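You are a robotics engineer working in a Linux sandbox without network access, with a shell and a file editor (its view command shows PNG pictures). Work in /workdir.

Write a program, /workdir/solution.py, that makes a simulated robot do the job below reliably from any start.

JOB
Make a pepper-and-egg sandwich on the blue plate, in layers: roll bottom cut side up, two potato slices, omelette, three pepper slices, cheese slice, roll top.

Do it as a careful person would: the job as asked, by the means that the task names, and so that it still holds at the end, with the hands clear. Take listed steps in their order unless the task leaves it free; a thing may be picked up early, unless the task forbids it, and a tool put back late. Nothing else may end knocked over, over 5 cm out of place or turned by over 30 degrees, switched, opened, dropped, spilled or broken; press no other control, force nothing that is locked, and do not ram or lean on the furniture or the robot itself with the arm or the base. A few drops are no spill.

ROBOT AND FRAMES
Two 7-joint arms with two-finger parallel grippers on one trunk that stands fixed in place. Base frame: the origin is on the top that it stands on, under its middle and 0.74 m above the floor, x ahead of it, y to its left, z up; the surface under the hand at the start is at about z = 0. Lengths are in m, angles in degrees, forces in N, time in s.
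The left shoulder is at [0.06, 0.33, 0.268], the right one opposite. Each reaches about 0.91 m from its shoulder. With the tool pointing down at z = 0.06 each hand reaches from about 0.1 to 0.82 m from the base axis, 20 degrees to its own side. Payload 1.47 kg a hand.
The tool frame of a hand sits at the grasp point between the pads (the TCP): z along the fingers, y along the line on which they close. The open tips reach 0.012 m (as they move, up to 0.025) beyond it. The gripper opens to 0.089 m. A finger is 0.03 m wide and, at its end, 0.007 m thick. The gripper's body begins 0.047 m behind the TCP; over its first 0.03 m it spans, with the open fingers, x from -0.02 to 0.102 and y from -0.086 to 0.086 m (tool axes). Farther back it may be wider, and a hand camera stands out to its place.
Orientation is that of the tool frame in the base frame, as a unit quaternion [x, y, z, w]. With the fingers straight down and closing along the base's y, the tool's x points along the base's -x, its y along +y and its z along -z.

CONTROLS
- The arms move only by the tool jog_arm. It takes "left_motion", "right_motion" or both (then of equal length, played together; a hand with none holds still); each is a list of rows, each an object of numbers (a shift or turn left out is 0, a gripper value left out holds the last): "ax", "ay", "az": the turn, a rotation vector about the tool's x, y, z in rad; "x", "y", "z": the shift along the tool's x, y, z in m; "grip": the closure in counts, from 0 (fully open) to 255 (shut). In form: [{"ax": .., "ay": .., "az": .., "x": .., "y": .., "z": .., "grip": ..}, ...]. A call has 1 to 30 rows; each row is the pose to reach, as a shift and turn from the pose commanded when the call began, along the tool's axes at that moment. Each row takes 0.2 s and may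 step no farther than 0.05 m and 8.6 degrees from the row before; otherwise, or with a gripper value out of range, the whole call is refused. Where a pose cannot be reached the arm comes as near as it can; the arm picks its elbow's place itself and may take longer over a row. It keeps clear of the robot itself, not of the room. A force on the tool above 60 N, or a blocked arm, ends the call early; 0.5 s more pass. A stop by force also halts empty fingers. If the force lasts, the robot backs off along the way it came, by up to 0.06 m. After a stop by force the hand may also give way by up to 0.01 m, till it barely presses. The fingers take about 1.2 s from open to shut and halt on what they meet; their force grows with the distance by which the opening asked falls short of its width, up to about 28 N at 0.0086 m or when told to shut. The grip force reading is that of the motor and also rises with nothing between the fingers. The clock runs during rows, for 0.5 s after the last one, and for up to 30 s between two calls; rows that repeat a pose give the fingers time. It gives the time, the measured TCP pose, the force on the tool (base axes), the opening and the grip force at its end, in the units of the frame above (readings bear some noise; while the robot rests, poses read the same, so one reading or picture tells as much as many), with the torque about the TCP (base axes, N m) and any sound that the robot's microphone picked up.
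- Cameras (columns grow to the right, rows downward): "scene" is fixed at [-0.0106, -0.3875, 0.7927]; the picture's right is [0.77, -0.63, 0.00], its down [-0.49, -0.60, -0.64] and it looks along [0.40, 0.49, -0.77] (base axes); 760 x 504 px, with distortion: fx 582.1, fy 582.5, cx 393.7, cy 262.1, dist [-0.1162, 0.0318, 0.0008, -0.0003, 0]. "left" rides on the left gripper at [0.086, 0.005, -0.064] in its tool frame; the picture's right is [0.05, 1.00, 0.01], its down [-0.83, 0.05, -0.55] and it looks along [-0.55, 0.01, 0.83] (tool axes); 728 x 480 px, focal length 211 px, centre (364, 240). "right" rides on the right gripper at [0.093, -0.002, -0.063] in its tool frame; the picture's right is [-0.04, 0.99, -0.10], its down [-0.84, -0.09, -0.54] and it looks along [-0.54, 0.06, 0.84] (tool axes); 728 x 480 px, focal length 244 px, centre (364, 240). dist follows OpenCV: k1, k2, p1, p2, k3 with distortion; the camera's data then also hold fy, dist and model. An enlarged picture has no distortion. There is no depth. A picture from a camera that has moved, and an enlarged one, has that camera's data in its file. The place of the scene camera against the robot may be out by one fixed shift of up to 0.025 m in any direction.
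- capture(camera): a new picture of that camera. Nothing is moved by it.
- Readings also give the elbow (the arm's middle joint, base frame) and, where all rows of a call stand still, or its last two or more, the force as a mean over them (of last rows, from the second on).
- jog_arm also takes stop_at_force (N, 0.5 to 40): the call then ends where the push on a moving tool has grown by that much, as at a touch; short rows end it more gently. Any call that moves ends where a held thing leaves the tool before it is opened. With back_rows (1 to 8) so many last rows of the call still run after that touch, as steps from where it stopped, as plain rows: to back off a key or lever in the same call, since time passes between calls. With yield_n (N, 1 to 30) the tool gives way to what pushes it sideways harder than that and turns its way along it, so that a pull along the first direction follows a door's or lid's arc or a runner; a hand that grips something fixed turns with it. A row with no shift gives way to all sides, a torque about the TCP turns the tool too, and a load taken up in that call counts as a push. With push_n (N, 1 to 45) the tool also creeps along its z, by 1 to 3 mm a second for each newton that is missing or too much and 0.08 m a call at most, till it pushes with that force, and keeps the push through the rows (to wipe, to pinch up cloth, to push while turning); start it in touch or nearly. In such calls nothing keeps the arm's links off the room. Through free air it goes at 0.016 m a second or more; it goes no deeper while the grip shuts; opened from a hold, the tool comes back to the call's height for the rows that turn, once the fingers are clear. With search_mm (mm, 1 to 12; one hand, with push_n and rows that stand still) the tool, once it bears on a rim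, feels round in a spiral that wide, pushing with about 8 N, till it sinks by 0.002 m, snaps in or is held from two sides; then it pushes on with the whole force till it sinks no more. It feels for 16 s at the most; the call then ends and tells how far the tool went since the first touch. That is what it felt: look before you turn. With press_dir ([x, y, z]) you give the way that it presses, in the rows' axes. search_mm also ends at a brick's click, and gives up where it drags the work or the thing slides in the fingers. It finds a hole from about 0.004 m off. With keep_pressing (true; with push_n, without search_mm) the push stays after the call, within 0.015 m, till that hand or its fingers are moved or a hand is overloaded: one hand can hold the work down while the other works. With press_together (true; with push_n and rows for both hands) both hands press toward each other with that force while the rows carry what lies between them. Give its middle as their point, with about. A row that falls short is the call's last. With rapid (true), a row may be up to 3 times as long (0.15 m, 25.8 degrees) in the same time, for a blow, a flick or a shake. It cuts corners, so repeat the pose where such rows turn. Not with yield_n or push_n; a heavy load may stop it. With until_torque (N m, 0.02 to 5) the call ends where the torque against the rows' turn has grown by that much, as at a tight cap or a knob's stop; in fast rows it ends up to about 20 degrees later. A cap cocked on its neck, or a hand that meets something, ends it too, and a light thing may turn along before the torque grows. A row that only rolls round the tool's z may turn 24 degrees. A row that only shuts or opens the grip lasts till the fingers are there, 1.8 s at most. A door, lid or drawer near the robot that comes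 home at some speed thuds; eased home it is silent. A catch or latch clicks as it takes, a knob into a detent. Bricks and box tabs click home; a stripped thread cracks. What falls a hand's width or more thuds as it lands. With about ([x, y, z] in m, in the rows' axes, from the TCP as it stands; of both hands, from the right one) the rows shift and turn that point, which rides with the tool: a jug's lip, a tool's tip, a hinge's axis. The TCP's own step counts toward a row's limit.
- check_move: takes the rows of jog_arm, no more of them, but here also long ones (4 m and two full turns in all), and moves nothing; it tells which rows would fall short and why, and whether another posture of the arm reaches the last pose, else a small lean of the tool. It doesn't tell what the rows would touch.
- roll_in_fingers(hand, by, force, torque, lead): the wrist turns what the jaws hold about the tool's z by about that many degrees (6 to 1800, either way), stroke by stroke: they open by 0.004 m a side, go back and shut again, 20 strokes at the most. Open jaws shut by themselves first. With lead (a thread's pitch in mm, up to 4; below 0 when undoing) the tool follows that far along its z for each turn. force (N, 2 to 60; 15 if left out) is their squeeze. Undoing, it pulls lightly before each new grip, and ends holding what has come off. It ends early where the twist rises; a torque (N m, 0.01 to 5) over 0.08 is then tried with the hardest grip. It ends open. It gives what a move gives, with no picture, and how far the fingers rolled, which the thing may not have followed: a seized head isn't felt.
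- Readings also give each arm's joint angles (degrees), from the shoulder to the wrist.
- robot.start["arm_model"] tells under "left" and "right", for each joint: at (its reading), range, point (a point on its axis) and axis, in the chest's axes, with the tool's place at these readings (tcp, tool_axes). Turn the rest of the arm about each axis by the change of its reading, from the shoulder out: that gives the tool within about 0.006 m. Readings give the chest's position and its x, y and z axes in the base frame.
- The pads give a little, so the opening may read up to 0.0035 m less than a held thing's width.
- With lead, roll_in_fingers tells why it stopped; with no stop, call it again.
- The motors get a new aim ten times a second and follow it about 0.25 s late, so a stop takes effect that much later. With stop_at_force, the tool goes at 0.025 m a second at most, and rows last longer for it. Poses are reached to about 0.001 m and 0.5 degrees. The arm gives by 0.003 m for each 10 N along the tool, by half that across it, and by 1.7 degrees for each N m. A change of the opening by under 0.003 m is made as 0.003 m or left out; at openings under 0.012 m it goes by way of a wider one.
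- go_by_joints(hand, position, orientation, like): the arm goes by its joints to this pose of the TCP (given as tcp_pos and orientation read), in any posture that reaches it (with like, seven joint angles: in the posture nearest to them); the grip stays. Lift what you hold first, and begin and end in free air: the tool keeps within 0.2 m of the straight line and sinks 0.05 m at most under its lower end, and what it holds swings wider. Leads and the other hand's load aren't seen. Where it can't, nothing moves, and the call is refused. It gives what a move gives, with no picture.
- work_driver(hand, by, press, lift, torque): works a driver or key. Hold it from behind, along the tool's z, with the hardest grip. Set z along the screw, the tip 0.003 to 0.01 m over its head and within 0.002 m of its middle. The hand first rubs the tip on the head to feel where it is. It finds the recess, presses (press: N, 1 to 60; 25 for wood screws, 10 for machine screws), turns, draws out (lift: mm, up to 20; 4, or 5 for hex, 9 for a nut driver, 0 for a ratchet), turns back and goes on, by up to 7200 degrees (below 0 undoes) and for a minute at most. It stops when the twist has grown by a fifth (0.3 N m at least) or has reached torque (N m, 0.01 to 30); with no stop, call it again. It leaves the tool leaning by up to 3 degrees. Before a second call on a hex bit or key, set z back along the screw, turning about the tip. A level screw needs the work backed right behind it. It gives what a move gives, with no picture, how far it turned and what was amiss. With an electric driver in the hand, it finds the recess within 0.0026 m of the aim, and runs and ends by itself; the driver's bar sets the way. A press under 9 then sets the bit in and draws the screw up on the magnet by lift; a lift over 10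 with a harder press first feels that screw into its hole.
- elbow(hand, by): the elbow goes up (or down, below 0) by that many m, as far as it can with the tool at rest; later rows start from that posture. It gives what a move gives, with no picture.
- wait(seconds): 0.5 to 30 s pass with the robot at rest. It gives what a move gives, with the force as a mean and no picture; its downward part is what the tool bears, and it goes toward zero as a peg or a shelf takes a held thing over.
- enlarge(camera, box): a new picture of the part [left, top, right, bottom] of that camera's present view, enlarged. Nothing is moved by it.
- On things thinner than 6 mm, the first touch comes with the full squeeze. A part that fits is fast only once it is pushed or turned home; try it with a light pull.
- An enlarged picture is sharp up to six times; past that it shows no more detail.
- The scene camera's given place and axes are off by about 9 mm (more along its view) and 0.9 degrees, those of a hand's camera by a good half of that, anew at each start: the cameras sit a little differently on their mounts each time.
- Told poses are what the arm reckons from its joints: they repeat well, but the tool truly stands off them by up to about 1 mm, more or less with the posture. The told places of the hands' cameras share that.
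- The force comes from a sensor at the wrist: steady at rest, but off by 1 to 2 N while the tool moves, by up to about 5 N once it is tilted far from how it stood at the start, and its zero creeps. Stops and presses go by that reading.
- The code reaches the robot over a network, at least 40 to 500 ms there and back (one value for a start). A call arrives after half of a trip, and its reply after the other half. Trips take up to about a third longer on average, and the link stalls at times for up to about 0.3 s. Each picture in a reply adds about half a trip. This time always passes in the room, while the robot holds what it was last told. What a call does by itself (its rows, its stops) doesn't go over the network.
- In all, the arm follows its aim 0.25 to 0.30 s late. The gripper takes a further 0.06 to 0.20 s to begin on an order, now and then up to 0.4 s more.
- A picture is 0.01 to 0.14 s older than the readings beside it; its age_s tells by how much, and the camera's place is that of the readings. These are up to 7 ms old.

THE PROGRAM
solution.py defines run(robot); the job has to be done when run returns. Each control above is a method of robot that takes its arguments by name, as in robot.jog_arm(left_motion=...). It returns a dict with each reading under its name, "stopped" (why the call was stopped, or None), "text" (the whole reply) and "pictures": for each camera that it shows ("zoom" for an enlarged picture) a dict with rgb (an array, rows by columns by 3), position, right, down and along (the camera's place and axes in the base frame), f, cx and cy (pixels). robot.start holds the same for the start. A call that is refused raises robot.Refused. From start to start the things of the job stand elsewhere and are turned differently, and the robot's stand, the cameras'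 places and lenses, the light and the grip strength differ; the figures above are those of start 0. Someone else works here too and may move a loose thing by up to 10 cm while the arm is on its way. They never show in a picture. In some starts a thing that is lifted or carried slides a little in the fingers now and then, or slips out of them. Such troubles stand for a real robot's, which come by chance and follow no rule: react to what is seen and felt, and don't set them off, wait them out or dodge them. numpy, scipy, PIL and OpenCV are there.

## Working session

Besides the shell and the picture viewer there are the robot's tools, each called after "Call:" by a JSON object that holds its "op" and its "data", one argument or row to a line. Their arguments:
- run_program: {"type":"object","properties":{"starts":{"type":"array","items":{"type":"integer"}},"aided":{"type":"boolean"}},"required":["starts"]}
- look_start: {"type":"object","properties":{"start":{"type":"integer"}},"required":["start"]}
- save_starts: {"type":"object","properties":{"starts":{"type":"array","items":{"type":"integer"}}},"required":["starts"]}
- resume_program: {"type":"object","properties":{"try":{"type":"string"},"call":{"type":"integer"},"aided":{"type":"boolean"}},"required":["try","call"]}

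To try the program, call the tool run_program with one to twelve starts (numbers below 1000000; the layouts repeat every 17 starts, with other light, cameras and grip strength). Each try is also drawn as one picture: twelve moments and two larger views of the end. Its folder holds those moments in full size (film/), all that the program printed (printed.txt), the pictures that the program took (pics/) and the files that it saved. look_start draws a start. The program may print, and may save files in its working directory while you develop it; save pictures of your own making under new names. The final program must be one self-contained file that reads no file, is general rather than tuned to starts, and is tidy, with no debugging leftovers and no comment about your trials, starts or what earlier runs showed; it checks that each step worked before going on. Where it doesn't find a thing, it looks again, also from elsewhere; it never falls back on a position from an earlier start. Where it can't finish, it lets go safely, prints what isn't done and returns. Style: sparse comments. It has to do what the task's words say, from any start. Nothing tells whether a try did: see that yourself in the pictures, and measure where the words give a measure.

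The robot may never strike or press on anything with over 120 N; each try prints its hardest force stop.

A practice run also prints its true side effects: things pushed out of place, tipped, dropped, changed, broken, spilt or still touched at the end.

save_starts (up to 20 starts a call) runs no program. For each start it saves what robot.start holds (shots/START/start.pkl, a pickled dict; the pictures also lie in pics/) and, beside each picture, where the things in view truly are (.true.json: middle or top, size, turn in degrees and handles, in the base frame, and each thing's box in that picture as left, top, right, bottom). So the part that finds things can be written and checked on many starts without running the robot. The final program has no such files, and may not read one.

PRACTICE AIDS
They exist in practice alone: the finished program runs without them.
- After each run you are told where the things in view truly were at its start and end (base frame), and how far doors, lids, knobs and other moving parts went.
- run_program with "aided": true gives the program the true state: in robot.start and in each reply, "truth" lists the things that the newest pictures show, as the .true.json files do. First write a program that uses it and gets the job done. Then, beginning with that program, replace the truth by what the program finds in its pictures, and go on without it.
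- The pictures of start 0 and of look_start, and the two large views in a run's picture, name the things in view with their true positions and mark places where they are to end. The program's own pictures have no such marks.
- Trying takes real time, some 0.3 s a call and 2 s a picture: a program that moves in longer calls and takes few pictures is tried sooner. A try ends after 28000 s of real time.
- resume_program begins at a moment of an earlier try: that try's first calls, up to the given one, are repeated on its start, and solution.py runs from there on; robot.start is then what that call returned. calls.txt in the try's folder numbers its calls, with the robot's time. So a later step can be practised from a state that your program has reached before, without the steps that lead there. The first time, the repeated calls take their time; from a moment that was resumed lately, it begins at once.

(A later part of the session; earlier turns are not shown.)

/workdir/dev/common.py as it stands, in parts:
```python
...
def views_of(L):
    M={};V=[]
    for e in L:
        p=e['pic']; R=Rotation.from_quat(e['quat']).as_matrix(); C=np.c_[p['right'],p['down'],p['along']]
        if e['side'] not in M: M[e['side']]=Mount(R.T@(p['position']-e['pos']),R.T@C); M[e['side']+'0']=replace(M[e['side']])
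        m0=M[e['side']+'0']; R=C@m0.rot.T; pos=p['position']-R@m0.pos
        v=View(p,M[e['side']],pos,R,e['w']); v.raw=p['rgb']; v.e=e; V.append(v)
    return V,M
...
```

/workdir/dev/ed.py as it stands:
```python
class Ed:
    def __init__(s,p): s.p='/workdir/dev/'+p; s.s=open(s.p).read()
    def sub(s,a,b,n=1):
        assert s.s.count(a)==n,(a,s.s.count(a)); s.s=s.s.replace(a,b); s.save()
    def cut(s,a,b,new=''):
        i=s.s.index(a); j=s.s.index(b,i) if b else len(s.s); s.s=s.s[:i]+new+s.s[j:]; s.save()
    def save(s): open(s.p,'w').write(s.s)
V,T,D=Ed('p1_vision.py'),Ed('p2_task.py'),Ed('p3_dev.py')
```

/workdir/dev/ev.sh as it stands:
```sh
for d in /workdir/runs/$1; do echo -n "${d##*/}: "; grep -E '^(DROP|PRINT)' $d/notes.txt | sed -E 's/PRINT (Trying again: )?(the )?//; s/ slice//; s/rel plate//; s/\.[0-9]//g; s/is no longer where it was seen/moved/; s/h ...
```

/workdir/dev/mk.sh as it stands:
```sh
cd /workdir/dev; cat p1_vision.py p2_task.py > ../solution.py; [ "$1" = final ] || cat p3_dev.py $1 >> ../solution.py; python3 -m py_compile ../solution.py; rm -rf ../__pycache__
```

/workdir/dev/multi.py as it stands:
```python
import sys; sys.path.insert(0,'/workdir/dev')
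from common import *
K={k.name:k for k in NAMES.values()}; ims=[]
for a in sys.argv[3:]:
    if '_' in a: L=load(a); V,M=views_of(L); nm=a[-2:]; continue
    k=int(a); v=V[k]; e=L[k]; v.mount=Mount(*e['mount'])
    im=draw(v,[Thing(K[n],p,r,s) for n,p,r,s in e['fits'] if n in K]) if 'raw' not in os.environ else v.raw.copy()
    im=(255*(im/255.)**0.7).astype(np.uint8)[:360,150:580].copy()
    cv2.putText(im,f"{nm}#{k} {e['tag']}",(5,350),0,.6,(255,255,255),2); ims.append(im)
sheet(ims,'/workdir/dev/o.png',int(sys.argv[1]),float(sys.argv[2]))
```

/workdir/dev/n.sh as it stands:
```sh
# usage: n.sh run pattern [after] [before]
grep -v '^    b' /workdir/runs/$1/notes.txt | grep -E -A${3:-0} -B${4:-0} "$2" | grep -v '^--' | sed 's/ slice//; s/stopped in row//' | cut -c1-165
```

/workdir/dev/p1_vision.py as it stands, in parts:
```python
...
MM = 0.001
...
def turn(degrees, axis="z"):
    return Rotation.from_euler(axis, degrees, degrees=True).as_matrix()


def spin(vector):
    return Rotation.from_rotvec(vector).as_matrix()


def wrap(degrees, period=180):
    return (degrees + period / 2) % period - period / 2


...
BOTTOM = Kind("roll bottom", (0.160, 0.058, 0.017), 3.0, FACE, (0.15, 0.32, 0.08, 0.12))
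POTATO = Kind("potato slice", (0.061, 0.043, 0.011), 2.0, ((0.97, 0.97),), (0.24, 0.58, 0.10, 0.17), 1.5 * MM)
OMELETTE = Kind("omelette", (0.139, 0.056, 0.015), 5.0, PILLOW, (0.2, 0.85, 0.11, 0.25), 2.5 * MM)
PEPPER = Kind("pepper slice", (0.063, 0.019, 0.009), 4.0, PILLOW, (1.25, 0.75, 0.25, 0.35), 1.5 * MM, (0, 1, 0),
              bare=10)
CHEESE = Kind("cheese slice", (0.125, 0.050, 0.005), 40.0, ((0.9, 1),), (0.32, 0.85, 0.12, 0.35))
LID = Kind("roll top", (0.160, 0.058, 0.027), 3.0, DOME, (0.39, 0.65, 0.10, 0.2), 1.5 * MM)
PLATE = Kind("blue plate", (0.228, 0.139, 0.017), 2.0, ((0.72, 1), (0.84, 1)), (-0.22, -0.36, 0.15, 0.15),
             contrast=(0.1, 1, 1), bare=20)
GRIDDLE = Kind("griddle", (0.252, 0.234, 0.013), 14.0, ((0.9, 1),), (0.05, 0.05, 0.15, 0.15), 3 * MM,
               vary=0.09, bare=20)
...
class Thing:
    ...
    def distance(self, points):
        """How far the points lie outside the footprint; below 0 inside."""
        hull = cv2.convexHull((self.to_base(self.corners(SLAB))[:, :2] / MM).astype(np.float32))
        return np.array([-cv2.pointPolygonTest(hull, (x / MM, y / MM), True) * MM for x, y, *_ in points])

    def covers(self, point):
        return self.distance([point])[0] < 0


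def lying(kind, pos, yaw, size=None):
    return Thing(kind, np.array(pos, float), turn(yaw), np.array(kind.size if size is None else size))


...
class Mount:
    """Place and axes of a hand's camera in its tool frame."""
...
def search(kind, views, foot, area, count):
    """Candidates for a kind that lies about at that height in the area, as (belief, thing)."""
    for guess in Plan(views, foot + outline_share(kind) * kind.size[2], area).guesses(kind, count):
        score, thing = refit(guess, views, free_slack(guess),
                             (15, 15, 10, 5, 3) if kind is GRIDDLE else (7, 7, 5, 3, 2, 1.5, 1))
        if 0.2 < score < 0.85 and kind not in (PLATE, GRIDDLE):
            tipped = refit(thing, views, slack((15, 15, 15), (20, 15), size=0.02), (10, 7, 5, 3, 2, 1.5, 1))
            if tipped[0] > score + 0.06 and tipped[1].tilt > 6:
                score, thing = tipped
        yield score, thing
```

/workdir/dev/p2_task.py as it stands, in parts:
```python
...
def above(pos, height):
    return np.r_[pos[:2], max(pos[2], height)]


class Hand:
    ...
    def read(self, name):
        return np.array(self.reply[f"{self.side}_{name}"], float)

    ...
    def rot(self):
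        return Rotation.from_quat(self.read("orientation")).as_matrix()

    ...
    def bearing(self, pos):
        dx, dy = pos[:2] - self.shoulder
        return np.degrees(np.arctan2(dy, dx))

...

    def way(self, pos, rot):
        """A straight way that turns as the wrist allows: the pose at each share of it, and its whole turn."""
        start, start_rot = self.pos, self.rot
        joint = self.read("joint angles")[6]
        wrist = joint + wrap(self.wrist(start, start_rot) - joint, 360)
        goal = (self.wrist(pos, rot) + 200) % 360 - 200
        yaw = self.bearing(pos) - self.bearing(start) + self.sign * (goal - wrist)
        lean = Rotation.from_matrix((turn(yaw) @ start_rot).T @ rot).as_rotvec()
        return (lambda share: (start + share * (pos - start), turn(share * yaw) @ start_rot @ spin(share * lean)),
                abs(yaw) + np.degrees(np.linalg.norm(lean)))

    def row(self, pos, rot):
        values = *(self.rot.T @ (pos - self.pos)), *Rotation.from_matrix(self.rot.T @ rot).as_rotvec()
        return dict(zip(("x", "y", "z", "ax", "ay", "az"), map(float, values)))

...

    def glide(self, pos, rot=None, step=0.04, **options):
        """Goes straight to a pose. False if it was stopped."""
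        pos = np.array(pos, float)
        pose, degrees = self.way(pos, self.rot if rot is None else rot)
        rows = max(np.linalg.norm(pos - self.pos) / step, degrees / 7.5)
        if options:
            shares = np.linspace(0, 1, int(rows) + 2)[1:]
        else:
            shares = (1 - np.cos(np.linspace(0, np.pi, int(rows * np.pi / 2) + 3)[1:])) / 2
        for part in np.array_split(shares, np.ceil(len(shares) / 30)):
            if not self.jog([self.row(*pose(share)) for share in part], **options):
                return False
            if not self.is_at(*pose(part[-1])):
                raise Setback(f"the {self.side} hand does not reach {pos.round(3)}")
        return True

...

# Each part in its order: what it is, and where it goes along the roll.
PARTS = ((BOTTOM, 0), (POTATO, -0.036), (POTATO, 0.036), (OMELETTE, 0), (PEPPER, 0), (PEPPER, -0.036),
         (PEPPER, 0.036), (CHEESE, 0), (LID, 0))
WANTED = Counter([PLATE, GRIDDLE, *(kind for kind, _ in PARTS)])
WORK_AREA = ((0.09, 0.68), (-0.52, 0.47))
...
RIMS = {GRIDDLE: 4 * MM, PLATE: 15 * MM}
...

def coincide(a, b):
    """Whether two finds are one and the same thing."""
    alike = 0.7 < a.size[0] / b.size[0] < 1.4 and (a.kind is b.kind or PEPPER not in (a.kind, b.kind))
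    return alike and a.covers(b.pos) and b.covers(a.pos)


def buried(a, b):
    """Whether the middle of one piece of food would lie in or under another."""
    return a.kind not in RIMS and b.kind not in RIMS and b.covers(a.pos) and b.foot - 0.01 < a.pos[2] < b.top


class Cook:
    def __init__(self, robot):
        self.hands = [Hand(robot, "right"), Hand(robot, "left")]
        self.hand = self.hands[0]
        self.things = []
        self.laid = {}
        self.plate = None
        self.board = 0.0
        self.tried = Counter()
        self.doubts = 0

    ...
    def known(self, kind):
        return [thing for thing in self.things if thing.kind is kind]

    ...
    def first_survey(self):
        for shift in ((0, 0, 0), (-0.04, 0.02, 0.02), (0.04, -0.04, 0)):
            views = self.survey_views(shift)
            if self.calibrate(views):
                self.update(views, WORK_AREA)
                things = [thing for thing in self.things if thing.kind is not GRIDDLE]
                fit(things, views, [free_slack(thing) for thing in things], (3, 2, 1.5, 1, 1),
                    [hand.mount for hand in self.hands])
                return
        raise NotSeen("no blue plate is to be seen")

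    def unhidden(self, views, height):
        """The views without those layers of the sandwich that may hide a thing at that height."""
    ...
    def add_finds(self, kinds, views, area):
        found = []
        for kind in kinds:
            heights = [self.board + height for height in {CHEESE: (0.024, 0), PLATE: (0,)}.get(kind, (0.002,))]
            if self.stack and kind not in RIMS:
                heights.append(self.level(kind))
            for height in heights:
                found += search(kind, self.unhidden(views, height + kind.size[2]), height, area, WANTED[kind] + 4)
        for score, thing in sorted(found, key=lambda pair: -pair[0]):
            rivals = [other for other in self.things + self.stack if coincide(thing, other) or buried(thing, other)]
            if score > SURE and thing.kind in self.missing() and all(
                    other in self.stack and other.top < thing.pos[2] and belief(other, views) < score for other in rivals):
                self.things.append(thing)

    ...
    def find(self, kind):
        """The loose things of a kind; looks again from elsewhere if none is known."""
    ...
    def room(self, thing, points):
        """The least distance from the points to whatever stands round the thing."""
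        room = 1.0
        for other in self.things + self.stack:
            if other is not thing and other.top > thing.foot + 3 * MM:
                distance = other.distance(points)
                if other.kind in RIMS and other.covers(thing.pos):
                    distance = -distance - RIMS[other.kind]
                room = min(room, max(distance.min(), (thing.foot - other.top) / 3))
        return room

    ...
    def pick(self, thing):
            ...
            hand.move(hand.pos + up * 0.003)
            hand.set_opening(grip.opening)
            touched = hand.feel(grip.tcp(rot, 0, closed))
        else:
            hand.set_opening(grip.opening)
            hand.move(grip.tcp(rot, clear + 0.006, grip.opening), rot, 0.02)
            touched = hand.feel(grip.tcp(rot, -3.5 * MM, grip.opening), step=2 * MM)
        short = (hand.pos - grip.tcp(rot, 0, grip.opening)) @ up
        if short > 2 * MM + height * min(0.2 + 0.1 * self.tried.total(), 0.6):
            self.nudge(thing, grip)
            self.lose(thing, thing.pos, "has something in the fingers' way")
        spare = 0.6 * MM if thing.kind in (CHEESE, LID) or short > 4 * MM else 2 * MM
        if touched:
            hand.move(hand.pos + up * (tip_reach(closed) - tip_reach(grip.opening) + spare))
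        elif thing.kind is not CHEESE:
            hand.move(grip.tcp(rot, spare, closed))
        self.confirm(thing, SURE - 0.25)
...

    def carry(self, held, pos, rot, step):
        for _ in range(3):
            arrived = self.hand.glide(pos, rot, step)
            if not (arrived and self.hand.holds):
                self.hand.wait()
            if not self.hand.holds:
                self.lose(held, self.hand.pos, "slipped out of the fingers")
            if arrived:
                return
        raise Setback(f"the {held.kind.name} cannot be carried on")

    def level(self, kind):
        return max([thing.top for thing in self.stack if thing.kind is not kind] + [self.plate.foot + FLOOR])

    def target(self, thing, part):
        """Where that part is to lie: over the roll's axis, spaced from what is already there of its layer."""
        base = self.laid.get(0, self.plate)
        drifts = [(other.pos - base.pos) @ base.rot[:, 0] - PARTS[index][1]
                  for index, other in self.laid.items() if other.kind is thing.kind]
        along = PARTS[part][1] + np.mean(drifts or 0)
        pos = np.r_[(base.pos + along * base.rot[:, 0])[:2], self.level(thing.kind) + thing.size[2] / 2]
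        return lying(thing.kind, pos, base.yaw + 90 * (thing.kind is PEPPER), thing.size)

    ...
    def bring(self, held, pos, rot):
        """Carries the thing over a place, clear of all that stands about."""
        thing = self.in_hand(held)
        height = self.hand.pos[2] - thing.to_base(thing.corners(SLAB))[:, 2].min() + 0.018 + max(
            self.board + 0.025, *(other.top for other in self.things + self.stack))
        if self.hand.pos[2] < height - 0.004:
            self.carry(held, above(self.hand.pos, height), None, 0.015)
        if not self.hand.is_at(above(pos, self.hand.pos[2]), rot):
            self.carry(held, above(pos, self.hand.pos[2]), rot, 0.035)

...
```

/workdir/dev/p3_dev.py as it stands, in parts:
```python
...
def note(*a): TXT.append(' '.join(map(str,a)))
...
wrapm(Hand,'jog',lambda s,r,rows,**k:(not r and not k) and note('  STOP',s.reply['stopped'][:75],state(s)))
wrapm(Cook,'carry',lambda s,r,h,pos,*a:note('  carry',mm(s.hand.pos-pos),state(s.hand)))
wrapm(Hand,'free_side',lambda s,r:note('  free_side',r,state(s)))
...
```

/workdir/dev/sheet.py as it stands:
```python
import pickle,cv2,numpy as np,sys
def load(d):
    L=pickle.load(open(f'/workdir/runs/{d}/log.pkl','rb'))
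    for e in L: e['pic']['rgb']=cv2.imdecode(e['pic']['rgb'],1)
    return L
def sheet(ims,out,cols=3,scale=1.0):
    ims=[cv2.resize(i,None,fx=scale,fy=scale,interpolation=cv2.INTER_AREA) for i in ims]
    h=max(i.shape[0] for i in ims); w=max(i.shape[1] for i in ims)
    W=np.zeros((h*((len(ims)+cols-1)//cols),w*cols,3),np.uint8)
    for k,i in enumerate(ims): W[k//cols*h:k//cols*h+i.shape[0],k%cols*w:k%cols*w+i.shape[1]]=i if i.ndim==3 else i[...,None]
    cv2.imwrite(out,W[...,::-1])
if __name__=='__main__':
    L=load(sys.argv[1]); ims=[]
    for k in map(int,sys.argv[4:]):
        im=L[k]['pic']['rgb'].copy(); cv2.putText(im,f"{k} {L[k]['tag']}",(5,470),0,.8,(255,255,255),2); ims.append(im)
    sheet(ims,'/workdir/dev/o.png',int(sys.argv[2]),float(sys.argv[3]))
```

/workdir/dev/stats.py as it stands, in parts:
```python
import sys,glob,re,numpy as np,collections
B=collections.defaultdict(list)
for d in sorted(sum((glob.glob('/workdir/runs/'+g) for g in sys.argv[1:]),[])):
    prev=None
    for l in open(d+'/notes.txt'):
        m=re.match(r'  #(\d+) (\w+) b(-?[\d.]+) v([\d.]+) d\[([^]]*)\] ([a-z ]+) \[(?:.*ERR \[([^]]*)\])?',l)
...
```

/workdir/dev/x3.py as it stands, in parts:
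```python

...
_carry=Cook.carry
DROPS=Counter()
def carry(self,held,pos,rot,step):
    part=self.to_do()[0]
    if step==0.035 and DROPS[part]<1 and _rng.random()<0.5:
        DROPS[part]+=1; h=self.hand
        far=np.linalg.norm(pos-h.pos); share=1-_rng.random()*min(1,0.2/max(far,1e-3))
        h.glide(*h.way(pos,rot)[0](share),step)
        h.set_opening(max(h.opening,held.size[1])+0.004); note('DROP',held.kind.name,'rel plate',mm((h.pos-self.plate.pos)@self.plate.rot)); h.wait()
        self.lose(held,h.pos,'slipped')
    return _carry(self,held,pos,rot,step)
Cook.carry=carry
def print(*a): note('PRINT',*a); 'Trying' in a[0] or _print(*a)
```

Call:
{"op": "run_program", "data": {
  "starts": [36,38,39,42,46,49],
  "aided": true
}}

```text
start 36: the program ran to its end; ended at 915 s after 516 calls; force stops 0; side effects: none; picture: runs/027_start36/film.png
truly, at the start (base frame, m): roll bottom middle [0.471, -0.017, 0.008], turned -88.0 degrees; potato slice middle [0.287, -0.359, 0.021], turned 34.0 degrees; potato slice middle [0.385, -0.368, 0.021], turned -12.0 degrees; omelette middle [0.219, -0.293, 0.023], turned -87.0 degrees; roasted pepper slice middle [0.292, -0.241, 0.02], turned -95.0 degrees; roasted pepper slice middle [0.339, -0.252, 0.02], turned 118.0 degrees; roasted pepper slice middle [0.385, -0.236, 0.02], turned 116.0 degrees; cheese slice middle [0.197, 0.18, 0.036], turned -93.0 degrees; roll top middle [0.272, 0.179, 0.025], turned 80.0 degrees; blue oval plate middle [0.261, -0.046, 0.02], turned -91.0 degrees; black griddle middle [0.29, -0.293, 0.018], turned 89.0 degrees; beech cutting board middle [0.289, -0.065, 0.006], turned -91.0 degrees
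truly, at the end (base frame, m): roll bottom middle [0.262, -0.049, 0.025], turned -90.0 degrees; potato slice middle [0.262, -0.007, 0.039], turned -34.0 degrees; potato slice middle [0.262, -0.083, 0.039], turned 91.0 degrees; omelette middle [0.263, -0.048, 0.051], turned -90.0 degrees; roasted pepper slice middle [0.263, -0.082, 0.063], turned 0.0 degrees; roasted pepper slice middle [0.263, -0.043, 0.063], turned 2.0 degrees; roasted pepper slice middle [0.298, -0.079, 0.021], turned 84.0 degrees; cheese slice middle [0.197, 0.18, 0.036], turned -93.0 degrees; roll top middle [0.272, 0.179, 0.025], turned 80.0 degrees; blue oval plate middle [0.261, -0.046, 0.02], turned -90.0 degrees; black griddle middle [0.29, -0.293, 0.018], turned 89.0 degrees; beech cutting board middle [0.289, -0.065, 0.006], turned -91.0 degrees; cheddar block middle [0.202, 0.182, 0.023], turned 89.0 degrees
Not finished: the pepper slice has something in the fingers' way. Still to be laid: pepper slice, cheese slice, roll top.

start 38: the program ran to its end; ended at 760 s after 364 calls; force stops 0; side effects: none; picture: runs/027_start38/film.png
truly, at the start (base frame, m): roll bottom middle [0.531, 0.015, 0.007], turned 113.0 degrees; potato slice middle [0.413, -0.276, 0.012], turned 68.0 degrees; potato slice middle [0.427, -0.2, 0.012], turned -121.0 degrees; omelette middle [0.343, -0.354, 0.014], turned -168.0 degrees; roasted pepper slice middle [0.287, -0.29, 0.011], turned -15.0 degrees; roasted pepper slice middle [0.284, -0.24, 0.011], turned 180.0 degrees; roasted pepper slice middle [0.294, -0.191, 0.011], turned 168.0 degrees; cheese slice middle [0.297, 0.199, 0.029], turned -174.0 degrees; roll top middle [0.465, 0.294, 0.016], turned -10.0 degrees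; blue oval plate middle [0.322, -0.023, 0.011], turned -76.0 degrees; black griddle middle [0.363, -0.284, 0.009], turned -177.0 degrees; beech cutting board middle [0.366, -0.053, -0.004], turned -93.0 degrees; cheddar block middle [0.294, 0.194, 0.014], turned 161.0 degrees
truly, at the end (base frame, m): roll bottom middle [0.323, -0.023, 0.016], turned 104.0 degrees; potato slice middle [0.313, 0.017, 0.03], turned 105.0 degrees; omelette middle [0.324, -0.023, 0.043], turned -75.0 degrees; roasted pepper slice middle [0.287, -0.29, 0.011], turned -15.0 degrees; roasted pepper slice middle [0.298, -0.068, 0.012], turned 109.0 degrees; roasted pepper slice middle [0.294, -0.191, 0.011], turned 168.0 degrees; cheese slice middle [0.297, 0.199, 0.029], turned -174.0 degrees; roll top middle [0.465, 0.294, 0.016], turned -10.0 degrees; blue oval plate middle [0.322, -0.023, 0.011], turned -75.0 degrees; black griddle middle [0.363, -0.284, 0.009], turned -177.0 degrees; beech cutting board middle [0.366, -0.053, -0.004], turned -93.0 degrees; cheddar block middle [0.294, 0.194, 0.014], turned 161.0 degrees
Not finished: the pepper slice has something in the fingers' way. Still to be laid: pepper slice, pepper slice, pepper slice, cheese slice, roll top.

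start 39: the program ran to its end; ended at 915 s after 448 calls; force stops 0; side effects: none; picture: runs/027_start39/film.png
truly, at the start (base frame, m): roll bottom middle [0.523, 0.082, 0.006], turned 148.0 degrees; potato slice middle [0.319, -0.36, 0.011], turned -24.0 degrees; potato slice middle [0.406, -0.358, 0.011], turned 11.0 degrees; omelette middle [0.252, -0.319, 0.013], turned -92.0 degrees; roasted pepper slice middle [0.313, -0.282, 0.01], turned -111.0 degrees; roasted pepper slice middle [0.358, -0.269, 0.01], turned 58.0 degrees; roasted pepper slice middle [0.433, -0.26, 0.01], turned -79.0 degrees; cheese slice middle [0.272, 0.159, 0.027], turned -65.0 degrees; roll top middle [0.408, 0.25, 0.015], turned 67.0 degrees; blue oval plate middle [0.311, -0.05, 0.01], turned -105.0 degrees; cheddar block middle [0.277, 0.157, 0.013], turned 117.0 degrees; beech cutting board middle [0.334, -0.083, -0.004], turned -92.0 degrees; black griddle middle [0.315, -0.308, 0.008], turned 88.0 degrees
truly, at the end (base frame, m): roll bottom middle [0.309, -0.05, 0.015], turned 73.0 degrees; omelette middle [0.31, -0.054, 0.042], turned -105.0 degrees; roasted pepper slice middle [0.302, -0.093, 0.054], turned 163.0 degrees; roll top middle [0.311, -0.053, 0.077], turned -105.0 degrees; blue oval plate middle [0.311, -0.049, 0.01], turned -105.0 degrees; cheddar block middle [0.277, 0.157, 0.013], turned 117.0 degrees; beech cutting board middle [0.334, -0.083, -0.004], turned -92.0 degrees; black griddle middle [0.315, -0.308, 0.008], turned 88.0 degrees

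start 42: the program ran to its end; ended at 348 s after 117 calls; force stops 0; side effects: none; picture: runs/027_start42/film.png
truly, at the start (base frame, m): roll bottom middle [0.3, -0.315, 0.018], turned 101.0 degrees; potato slice middle [0.373, -0.325, 0.015], turned 73.0 degrees; potato slice middle [0.454, -0.351, 0.015], turned -55.0 degrees; omelette middle [0.415, 0.083, 0.013], turned 96.0 degrees; roasted pepper slice middle [0.345, -0.257, 0.014], turned -76.0 degrees; roasted pepper slice middle [0.405, -0.223, 0.014], turned -90.0 degrees; roasted pepper slice middle [0.439, -0.242, 0.014], turned -84.0 degrees; cheese slice middle [0.198, 0.132, 0.033], turned 88.0 degrees; roll top middle [0.385, 0.281, 0.019], turned 87.0 degrees; blue oval plate middle [0.296, -0.049, 0.014], turned -85.0 degrees; beech cutting board middle [0.326, -0.075, 0.0], turned -83.0 degrees; black griddle middle [0.36, -0.295, 0.012], turned 97.0 degrees; cheddar block middle [0.201, 0.132, 0.018], turned -94.0 degrees; napkin middle [0.122, -0.604, 0.011], its own corners [[0.169, -0.573, -0.005], [0.221, -0.646, -0.005], [0.123, -0.673, -0.005], [0.035, -0.484, -0.005]], 33% lying open
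truly, at the end (base frame, m): roll bottom middle [0.298, -0.121, 0.027], turned 98.0 degrees; potato slice middle [0.373, -0.325, 0.015], turned 73.0 degrees; potato slice middle [0.454, -0.351, 0.015], turned -55.0 degrees; omelette middle [0.415, 0.083, 0.013], turned 96.0 degrees; roasted pepper slice middle [0.345, -0.257, 0.014], turned -76.0 degrees; roasted pepper slice middle [0.405, -0.223, 0.014], turned -90.0 degrees; roasted pepper slice middle [0.439, -0.242, 0.014], turned -84.0 degrees; cheese slice middle [0.198, 0.132, 0.033], turned 88.0 degrees; roll top middle [0.385, 0.281, 0.019], turned 87.0 degrees; blue oval plate middle [0.296, -0.049, 0.014], turned -85.0 degrees; beech cutting board middle [0.326, -0.075, 0.0], turned -83.0 degrees; black griddle middle [0.36, -0.295, 0.012], turned 97.0 degrees; cheddar block middle [0.201, 0.132, 0.018], turned -94.0 degrees; napkin middle [0.122, -0.604, 0.011], its own corners [[0.169, -0.573, -0.005], [0.221, -0.646, -0.005], [0.123, -0.673, -0.005], [0.035, -0.484, -0.005]], 33% lying open
Not finished: no roll bottom is to be seen. Still to be laid: roll bottom, potato slice, potato slice, omelette, pepper slice, pepper slice, pepper slice, cheese slice, roll top.

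start 46: the program ran to its end; ended at 788 s after 415 calls; force stops 0; side effects: none; picture: runs/027_start46/film.png
truly, at the start (base frame, m): roll bottom middle [0.488, 0.071, 0.008], turned 96.0 degrees; potato slice middle [0.295, -0.342, 0.015], turned -78.0 degrees; potato slice middle [0.37, -0.341, 0.015], turned -88.0 degrees; omelette middle [0.225, -0.268, 0.017], turned -88.0 degrees; roasted pepper slice middle [0.295, -0.217, 0.014], turned -78.0 degrees; roasted pepper slice middle [0.349, -0.186, 0.014], turned -110.0 degrees; roasted pepper slice middle [0.38, -0.235, 0.014], turned -92.0 degrees; cheese slice middle [0.224, 0.213, 0.033], turned 12.0 degrees; roll top middle [0.402, 0.28, 0.019], turned -64.0 degrees; blue oval plate middle [0.297, -0.009, 0.014], turned -85.0 degrees; beech cutting board middle [0.314, -0.03, -0.001], turned -91.0 degrees; black griddle middle [0.291, -0.26, 0.012], turned 87.0 degrees; cheddar block middle [0.226, 0.216, 0.018], turned 18.0 degrees
truly, at the end (base frame, m): roll bottom middle [0.291, -0.007, 0.019], turned 90.0 degrees; potato slice middle [0.291, -0.041, 0.033], turned -90.0 degrees; potato slice middle [0.291, 0.032, 0.033], turned -91.0 degrees; omelette middle [0.291, -0.006, 0.046], turned -91.0 degrees; roasted pepper slice middle [0.285, -0.208, 0.014], turned -71.0 degrees; roasted pepper slice middle [0.285, -0.093, 0.024], turned -5.0 degrees; roasted pepper slice middle [0.291, -0.005, 0.058], turned 180.0 degrees; cheese slice middle [0.224, 0.213, 0.033], turned 12.0 degrees; roll top middle [0.402, 0.28, 0.019], turned -64.0 degrees; blue oval plate middle [0.29, -0.006, 0.014], turned -91.0 degrees; beech cutting board middle [0.314, -0.03, -0.001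], turned -91.0 degrees; black griddle middle [0.291, -0.26, 0.012], turned 87.0 degrees; cheddar block middle [0.226, 0.216, 0.018], turned 18.0 degrees
Not finished: the pepper slice has something in the fingers' way. Still to be laid: pepper slice, pepper slice, cheese slice, roll top.

start 49: the program ran to its end; ended at 666 s after 332 calls; force stops 0; side effects: none; picture: runs/027_start49/film.png
truly, at the start (base frame, m): roll bottom middle [0.471, 0.027, 0.011], turned -93.0 degrees; potato slice middle [0.421, -0.306, 0.012], turned 12.0 degrees; potato slice middle [0.504, -0.287, 0.012], turned -14.0 degrees; omelette middle [0.327, -0.256, 0.014], turned -88.0 degrees; roasted pepper slice middle [0.369, -0.179, 0.011], turned -43.0 degrees; roasted pepper slice middle [0.432, -0.179, 0.011], turned -68.0 degrees; roasted pepper slice middle [0.475, -0.165, 0.011], turned 138.0 degrees; cheese slice middle [0.232, 0.188, 0.027], turned 111.0 degrees; roll top middle [0.316, 0.263, 0.016], turned -35.0 degrees; blue oval plate middle [0.34, -0.004, 0.011], turned -79.0 degrees; black griddle middle [0.397, -0.254, 0.009], turned 101.0 degrees; beech cutting board middle [0.38, -0.036, -0.003], turned -82.0 degrees; cheddar block middle [0.228, 0.187, 0.013], turned -84.0 degrees
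truly, at the end (base frame, m): roll bottom middle [0.34, -0.003, 0.016], turned -79.0 degrees; potato slice middle [0.349, -0.038, 0.029], turned 102.0 degrees; potato slice middle [0.334, 0.033, 0.029], turned 9.0 degrees; omelette middle [0.34, -0.004, 0.042], turned -79.0 degrees; roasted pepper slice middle [0.342, -0.003, 0.054], turned 12.0 degrees; roasted pepper slice middle [0.334, 0.032, 0.054], turned 12.0 degrees; roasted pepper slice middle [0.347, -0.038, 0.054], turned -169.0 degrees; cheese slice middle [0.34, -0.001, 0.061], turned 101.0 degrees; roll top middle [0.34, -0.004, 0.077], turned -79.0 degrees; blue oval plate middle [0.34, -0.004, 0.011], turned -79.0 degrees; black griddle middle [0.397, -0.254, 0.009], turned 101.0 degrees; beech cutting board middle [0.38, -0.036, -0.003], turned -82.0 degrees; cheddar block middle [0.228, 0.187, 0.013], turned -84.0 degrees
```

```bash
cd /workdir; bash dev/ev.sh '027*' | sed -E 's/(pepper blocked\. )+/pepper blocked* /g; s/Still to.*//'; python3 dev/stats.py '027*' | grep is_gone | cut -c1-60; for r in 36 38 46 42; do grep -A3 DROP runs/027_start$r/notes.txt | grep update | tail -1; done; bash dev/n.sh 027_start42 'DROP' 12 | cut -c1-130
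```

```text
027_start36: roll bottom blocked. DROP roll bottom  [8 -74 63] DROP potato  [-209 -18 63] DROP omelette  [-191 29 66] DROP pepper  [-121 -79 83] DROP pepper  [-62 -6 92] DROP pepper  [-6 -23 92] pepper blocked* Not finished: the pepper blocked* 
027_start38: potato moved. DROP potato  [-5 -6 67] DROP pepper  [-58 24 84] pepper blocked* Not finished: the pepper blocked* 
027_start39: DROP potato  [-100 -45 62] potato moved. potato blocked. potato blocked. DROP potato  [-72 -50 65] DROP pepper  [-114 -58 83] DROP pepper  [-42 4 91] DROP pepper  [-114 -120 91] DROP roll top  [49 -3 97] 
027_start42: DROP roll bottom  [-75 5 69] Not finished: no roll bottom is to be seen. 
027_start46: DROP roll bottom  [17 -58 75] DROP potato  [-328 32 64] DROP omelette  [-130 49 66] DROP pepper  [-195 18 81] DROP pepper  [-71 -9 90] pepper blocked* no hand reaches [ 01  -093  02 ]. no hand reaches [ 092 -094  02 ]. pepper blocked* Not finished: the pepper blocked* 
027_start49: DROP potato  [8 -10 67] DROP cheese  [34 11 88] DROP roll top  [49 -5 94] 
is_gone top 0.73 min 0.73(36#14) e2(36#14); blu 0.94 min 0.8
update [63, 64, 65]
update [35, 36, 37]
update [50, 51, 52]
update [10, 11, 12]
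DROP roll bottom rel plate [-75.4 5.1 69.3]
  #12 is_gone b0.85 v1.0 d[-0.0 0.8 -0.2] pepper [438.3 -240.7 13.3] y96 t1 s[65.2 20.7] ERR [-0.7 1.3 -0.7] y-0 t1
update [10, 11, 12]
PRINT Trying again: the roll bottom slipped.
  #16 is_gone b0.89 v1.0 d[-0.6 0.3 -0.4] pepper [345.2 -256.0 13.4] y104 t0 s[65.3 20.1] ERR [0.2 1.0 -0.6] y-0 t0
  #16 is_gone b0.86 v1.0 d[-0.3 0.1 -0.5] potato [373.5 -324.2 12.7] y72 t0 s[60.3 43.7] ERR [0.5 0.8 -2.3] y-1 t0
  #16 is_gone b0.82 v1.0 d[0.3 -0.1 -0.1] potato [454.6 -351.3 12.2] y123 t0 s[61.2 43.6] ERR [0.6 -0.3 -2.8] y-2 t0
  #16 is_gone b0.72 v1.0 d[0.0 -0.0 0.4] griddle [368.7 -293.8 9.2] y97 t0 s[226.1 235.4] ERR [8.7 1.2 -2.8] y0 t0
update [13, 14, 15, 16, 17, 18, 19, 20]
  #24 is_gone b0.79 v1.0 d[0.1 -0.3 -0.6] potato [374.0 -323.9 12.6] y72 t0 s[60.2 43.7] ERR [1.0 1.1 -2.4] y-1 t0
update [21, 22, 23, 24, 25, 26, 27, 28]
END
PRINT Not finished: no roll bottom is to be seen. Still to be laid: roll bottom, potato, potato slice, omelette, pepper slice, pep
```

```bash
cd /workdir; python3 dev/multi.py 4 0.85 027_start36 64 66 027_start38 36 38 027_start46 51 53 027_start42 10 12; python3 - <<'E'
import pickle,numpy as np
for r,k in (('36',65),('38',37),('46',52),('42',12)):
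  L=pickle.load(open(f'/workdir/runs/027_start{r}/log.pkl','rb'))
  T={(t['name'],tuple(t['centre'])):t for e in L[k-2:k+1] for t in e['truth']}.values()
  p=[t for t in T if 'plate' in t['name']][0]; a=np.radians(p['yaw']); R=np.array([[np.cos(a),np.sin(a),0],[-np.sin(a),np.cos(a),0],[0,0,1]])
  for t in T:
    d=R@(np.array(t['centre'])-p['centre'])*1000
    if np.hypot(*d[:2])<110 and ('pepper' in t['name'] or r=='42') and d[2]<30: print(r,t['name'],d.round(),t['yaw']-p['yaw'],t['tilt'])
E
python3 dev/stats.py '027*' | grep is_gone | grep -o 'blu[^;]*'
```

```text
36 roasted pepper slice [33. 37.  1.] 174.0 180
38 roasted pepper slice [ 38. -34.   1.] 185.0 180
46 roasted pepper slice [88. -6. 11.] 88.0 62
42 roll bottom [72. -4. 13.] 183.0 7
42 blue oval plate [0. 0. 0.] 0.0 0
42 beech cutting board [ 29.  28. -14.] 2.0 0
blu 0.94 min 0.86(49#48) e2(39#40)
```

View /workdir/dev/o.png

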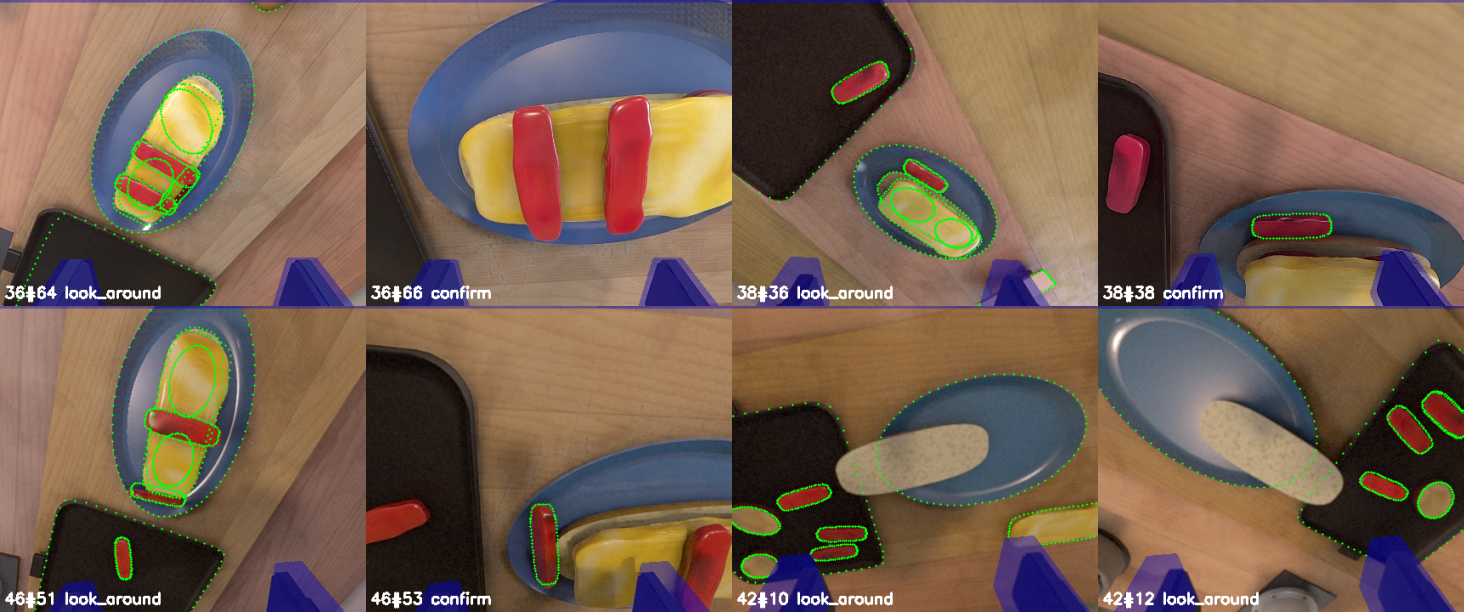

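```bash
cd /workdir; sed -n '/update \[50, 51/,$p' runs/027_start46/notes.txt | grep -A2 GRIP | grep -v -E '^--|PRINT' | sed -E 's/ slice//; s/ t[0-9]{3}\.[0-9] .*//; s/ d\[[^]]*\]//' | cut -c1-120 | head -24; python3 - <<'E'
import sys; sys.path.insert(0,'/workdir/dev')
from common import *
L=load('027_start42'); V,M=views_of(L)
for e,v in zip(L,V): v.mount=Mount(*e['mount'])
pl=[Thing(PLATE,p,r,s) for n,p,r,s in L[12]['fits'] if 'plate' in n][0]
for sc,t in search(BOTTOM,V[10:13],pl.foot+.002,((.08,.52),(-.34,.1)),2): print(round(sc,2),t.pos*1000,t.size*1000,coincide(t,pl))
E
```

```text
GRIP right (0, 0) merit -24.6 gaps 5.0 lean -0
  #53 confirm b0.82 v0.8 pepper [304.2 -95.8 16.5] y4 t0 s[67.2 18.1] ERR [5.2 1.2 -8.5] y1 t-62
  feel True left [0.8 0.8 43.7]
GRIP right (90, 0) merit -24.5 gaps 5.0 lean -0
  feel True left [0.3 0.3 13.4]
  #58 is_gone b0.89 v1.0 griddle [299.6 -262.5 12.1] y176 t0 s[235.4 242.8] ERR [8.6 -2.5 0.1] y89 t0
GRIP right (90, 0) merit -20.9 gaps 5.0 lean -0
  #61 confirm b0.85 v1.0 pepper [300.0 -96.3 23.6] y1 t50 s[69.1 18.4] ERR [-1.0 0.7 -1.4] y-1 t-10
  feel True left [1.3 -10.3 7.4]
GRIP right (0, -0.009) merit -26.6 gaps 5.0 lean -0
  #65 confirm b0.83 v0.8 pepper [304.0 -95.9 17.2] y3 t0 s[67.2 18.1] ERR [4.0 1.1 -7.8] y1 t-60
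  feel True left [0.7 0.1 43.2]
GRIP right (90, 0.009) merit 2.3 gaps 7.0 lean -0
  #69 confirm b0.81 v1.0 pepper [299.7 -96.7 24.3] y1 t51 s[69.1 18.0] ERR [-0.3 0.3 -0.7] y-1 t-9
  feel True left [0.4 -10.1 8.2]
GRIP right (90, -0.009) merit -24.9 gaps 5.0 lean -0
  #73 confirm b0.74 v0.5 pepper [286.1 -94.5 17.5] y178 t0 s[67.5 18.3] ERR [1.1 -0.5 -7.5] y3 t-59
  feel True left [-0.3 0.1 12.6]
GRIP right (0, 0.009) merit -26.4 gaps 5.0 lean -0
  #77 confirm b0.83 v0.8 pepper [288.9 -93.0 17.4] y176 t0 s[67.0 18.6] ERR [3.9 1.0 -7.6] y1 t-59
  feel True left [0.6 0.4 42.7]
0.91 [ 298.  -121.1   26. ] [160.2  59.3  17. ] True
0.45 [ 454.3 -249.6    6.1] [159.4  54.2  17. ] False
```

```bash
cd /workdir/dev; python3 - <<'E'
from ed import *
V.sub('''
    def covers(self''','''
    def unrolled(self):
        """The same thing without its roll about its length."""
        along, across = self.rot[:, 0], turn(self.yaw)[:, 1]
        return replace(self, rot=np.c_[along, across, np.cross(along, across)])

    def covers(self''')
V.sub('''        yield score, thing
''','''        yield score, thing.unrolled() if kind is PEPPER else thing
''')
T.cut('    def way(self','    def row(self','''    def way(self, pos, rot, heading=None):
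        """A way that turns as the wrist allows: the pose at each share of it, and its whole turn.
        It is straight, or curves so as to end along a heading."""
        start, start_rot = self.pos, self.rot
        joint = self.read("joint angles")[6]
        wrist = joint + wrap(self.wrist(start, start_rot) - joint, 360)
        goal = (self.wrist(pos, rot) + 200) % 360 - 200
        yaw = self.bearing(pos) - self.bearing(start) + self.sign * (goal - wrist)
        lean = Rotation.from_matrix((turn(yaw) @ start_rot).T @ rot).as_rotvec()
        late = np.zeros(3) if heading is None else heading * ((pos - start) @ heading)

        def pose(share):
            early = share if heading is None else share * (2 - share)
            return (start + early * (pos - start - late) + share ** 2 * late,
                    turn(early * yaw) @ start_rot @ spin(early * lean))

        return pose, abs(yaw) + np.degrees(np.linalg.norm(lean))

''')
T.sub('''    def glide(self, pos, rot=None, step=0.04, **options):
        """Goes straight to a pose. False if it was stopped."""''','''    def glide(self, pos, rot=None, step=0.04, heading=None, **options):
        """Goes to a pose. False if it was stopped."""''')
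T.sub('''self.rot if rot is None else rot)
        rows = max(np.linalg.norm(pos - self.pos) / step, degrees / 7.5)
''','''self.rot if rot is None else rot, heading)
        rows = max(np.linalg.norm(pos - self.pos) / step, degrees / 7.5) * (1 if heading is None else 1.3)
''')
T.sub('def carry(self, held, pos, rot, step):','def carry(self, held, pos, rot, step, heading=None):')
T.sub('arrived = self.hand.glide(pos, rot, step)','arrived = self.hand.glide(pos, rot, step, heading)')
T.sub('''            self.carry(held, above(pos, self.hand.pos[2]), rot, 0.035)''','''            self.carry(held, above(pos, self.hand.pos[2]), rot, 0.04, turn(self.plate.yaw)[:, 0])''')
T.sub('"""Carries the thing over a place, clear of all that stands about."""','"""Carries the thing over a place, clear of all that stands about, and along the sandwich at the end."""')
T.cut('def coincide(a, b):','class Cook:','''def excludes(known, find):
    """Whether a find is a known thing over again, or would lie within it."""
    if (known.kind in RIMS) != (find.kind in RIMS) or not known.covers(find.pos):
        return False
    alike = 0.7 < find.size[1] / known.size[1] < 1.4 and 0.7 < find.size[0] / known.size[0] < 1.4
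    return alike and find.covers(known.pos) or known.foot - 0.01 < find.pos[2] < known.top


''')
T.sub('if coincide(thing, other) or buried(thing, other)]','if excludes(other, thing)]')
T.sub('room = min(room, max(distance.min(), (thing.foot - other.top) / 3))','room = min(room, distance.min() if distance.min() > 0 else (thing.foot - other.top) / 3)')
T.sub('''"""The least distance from the points to whatever stands round the thing."""''','''"""The least distance from the points to what stands round the thing; if in it, the taller the worse."""''')
T.sub('if short > 2 * MM + height * min(0.2 + 0.1 * self.tried.total(), 0.6):','if short > 0.3 * height + 0.5 * MM + 1.5 * MM * self.tried.total():')
T.cut('# Each part in its order','WANTED =','''# Each part in its order: what it is, and where it goes along the roll, counted away from the griddle.
PARTS = ((BOTTOM, 0), (POTATO, 0.036), (POTATO, -0.036), (OMELETTE, 0), (PEPPER, 0.036), (PEPPER, 0),
         (PEPPER, -0.036), (CHEESE, 0), (LID, 0))
''')
T.sub('''        self.board = 0.0
''','''        self.board = 0.0
        self.onward = np.array([0.0, 1.0, 0.0])
''')
T.sub('''                    [hand.mount for hand in self.hands])
                return
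''','''                    [hand.mount for hand in self.hands])
                for griddle, plate in zip(self.known(GRIDDLE), self.known(PLATE)):
                    self.onward = plate.pos - griddle.pos
                return
''')
T.cut('        drifts = [','        return lying(thing.kind, pos, base.yaw','''        axis = base.rot[:, 0] * (1 if base.rot[:, 0] @ self.onward > 0 else -1)
        drifts = [(other.pos - base.pos) @ axis - PARTS[index][1]
                  for index, other in self.laid.items() if other.kind is thing.kind]
        along = PARTS[part][1] + np.mean(drifts or 0)
        pos = np.r_[(base.pos + along * axis)[:2], self.level(thing.kind) + thing.size[2] / 2]
''')
D.sub("lambda s,r,h,pos,*a:note('  carry'","lambda s,r,h,pos,*a,**k:note('  carry'")
X=Ed('x3.py')
X.sub('def carry(self,held,pos,rot,step):','def carry(self,held,pos,rot,step,heading=None):')
X.sub('step==0.035','heading is not None')
X.sub('return _carry(self,held,pos,rot,step)','return _carry(self,held,pos,rot,step,heading)')
X.sub('h.way(pos,rot)[0](share)','h.way(pos,rot,heading)[0](share**0.5)')
E
bash mk.sh x3.py
```

```text
(no output)
```

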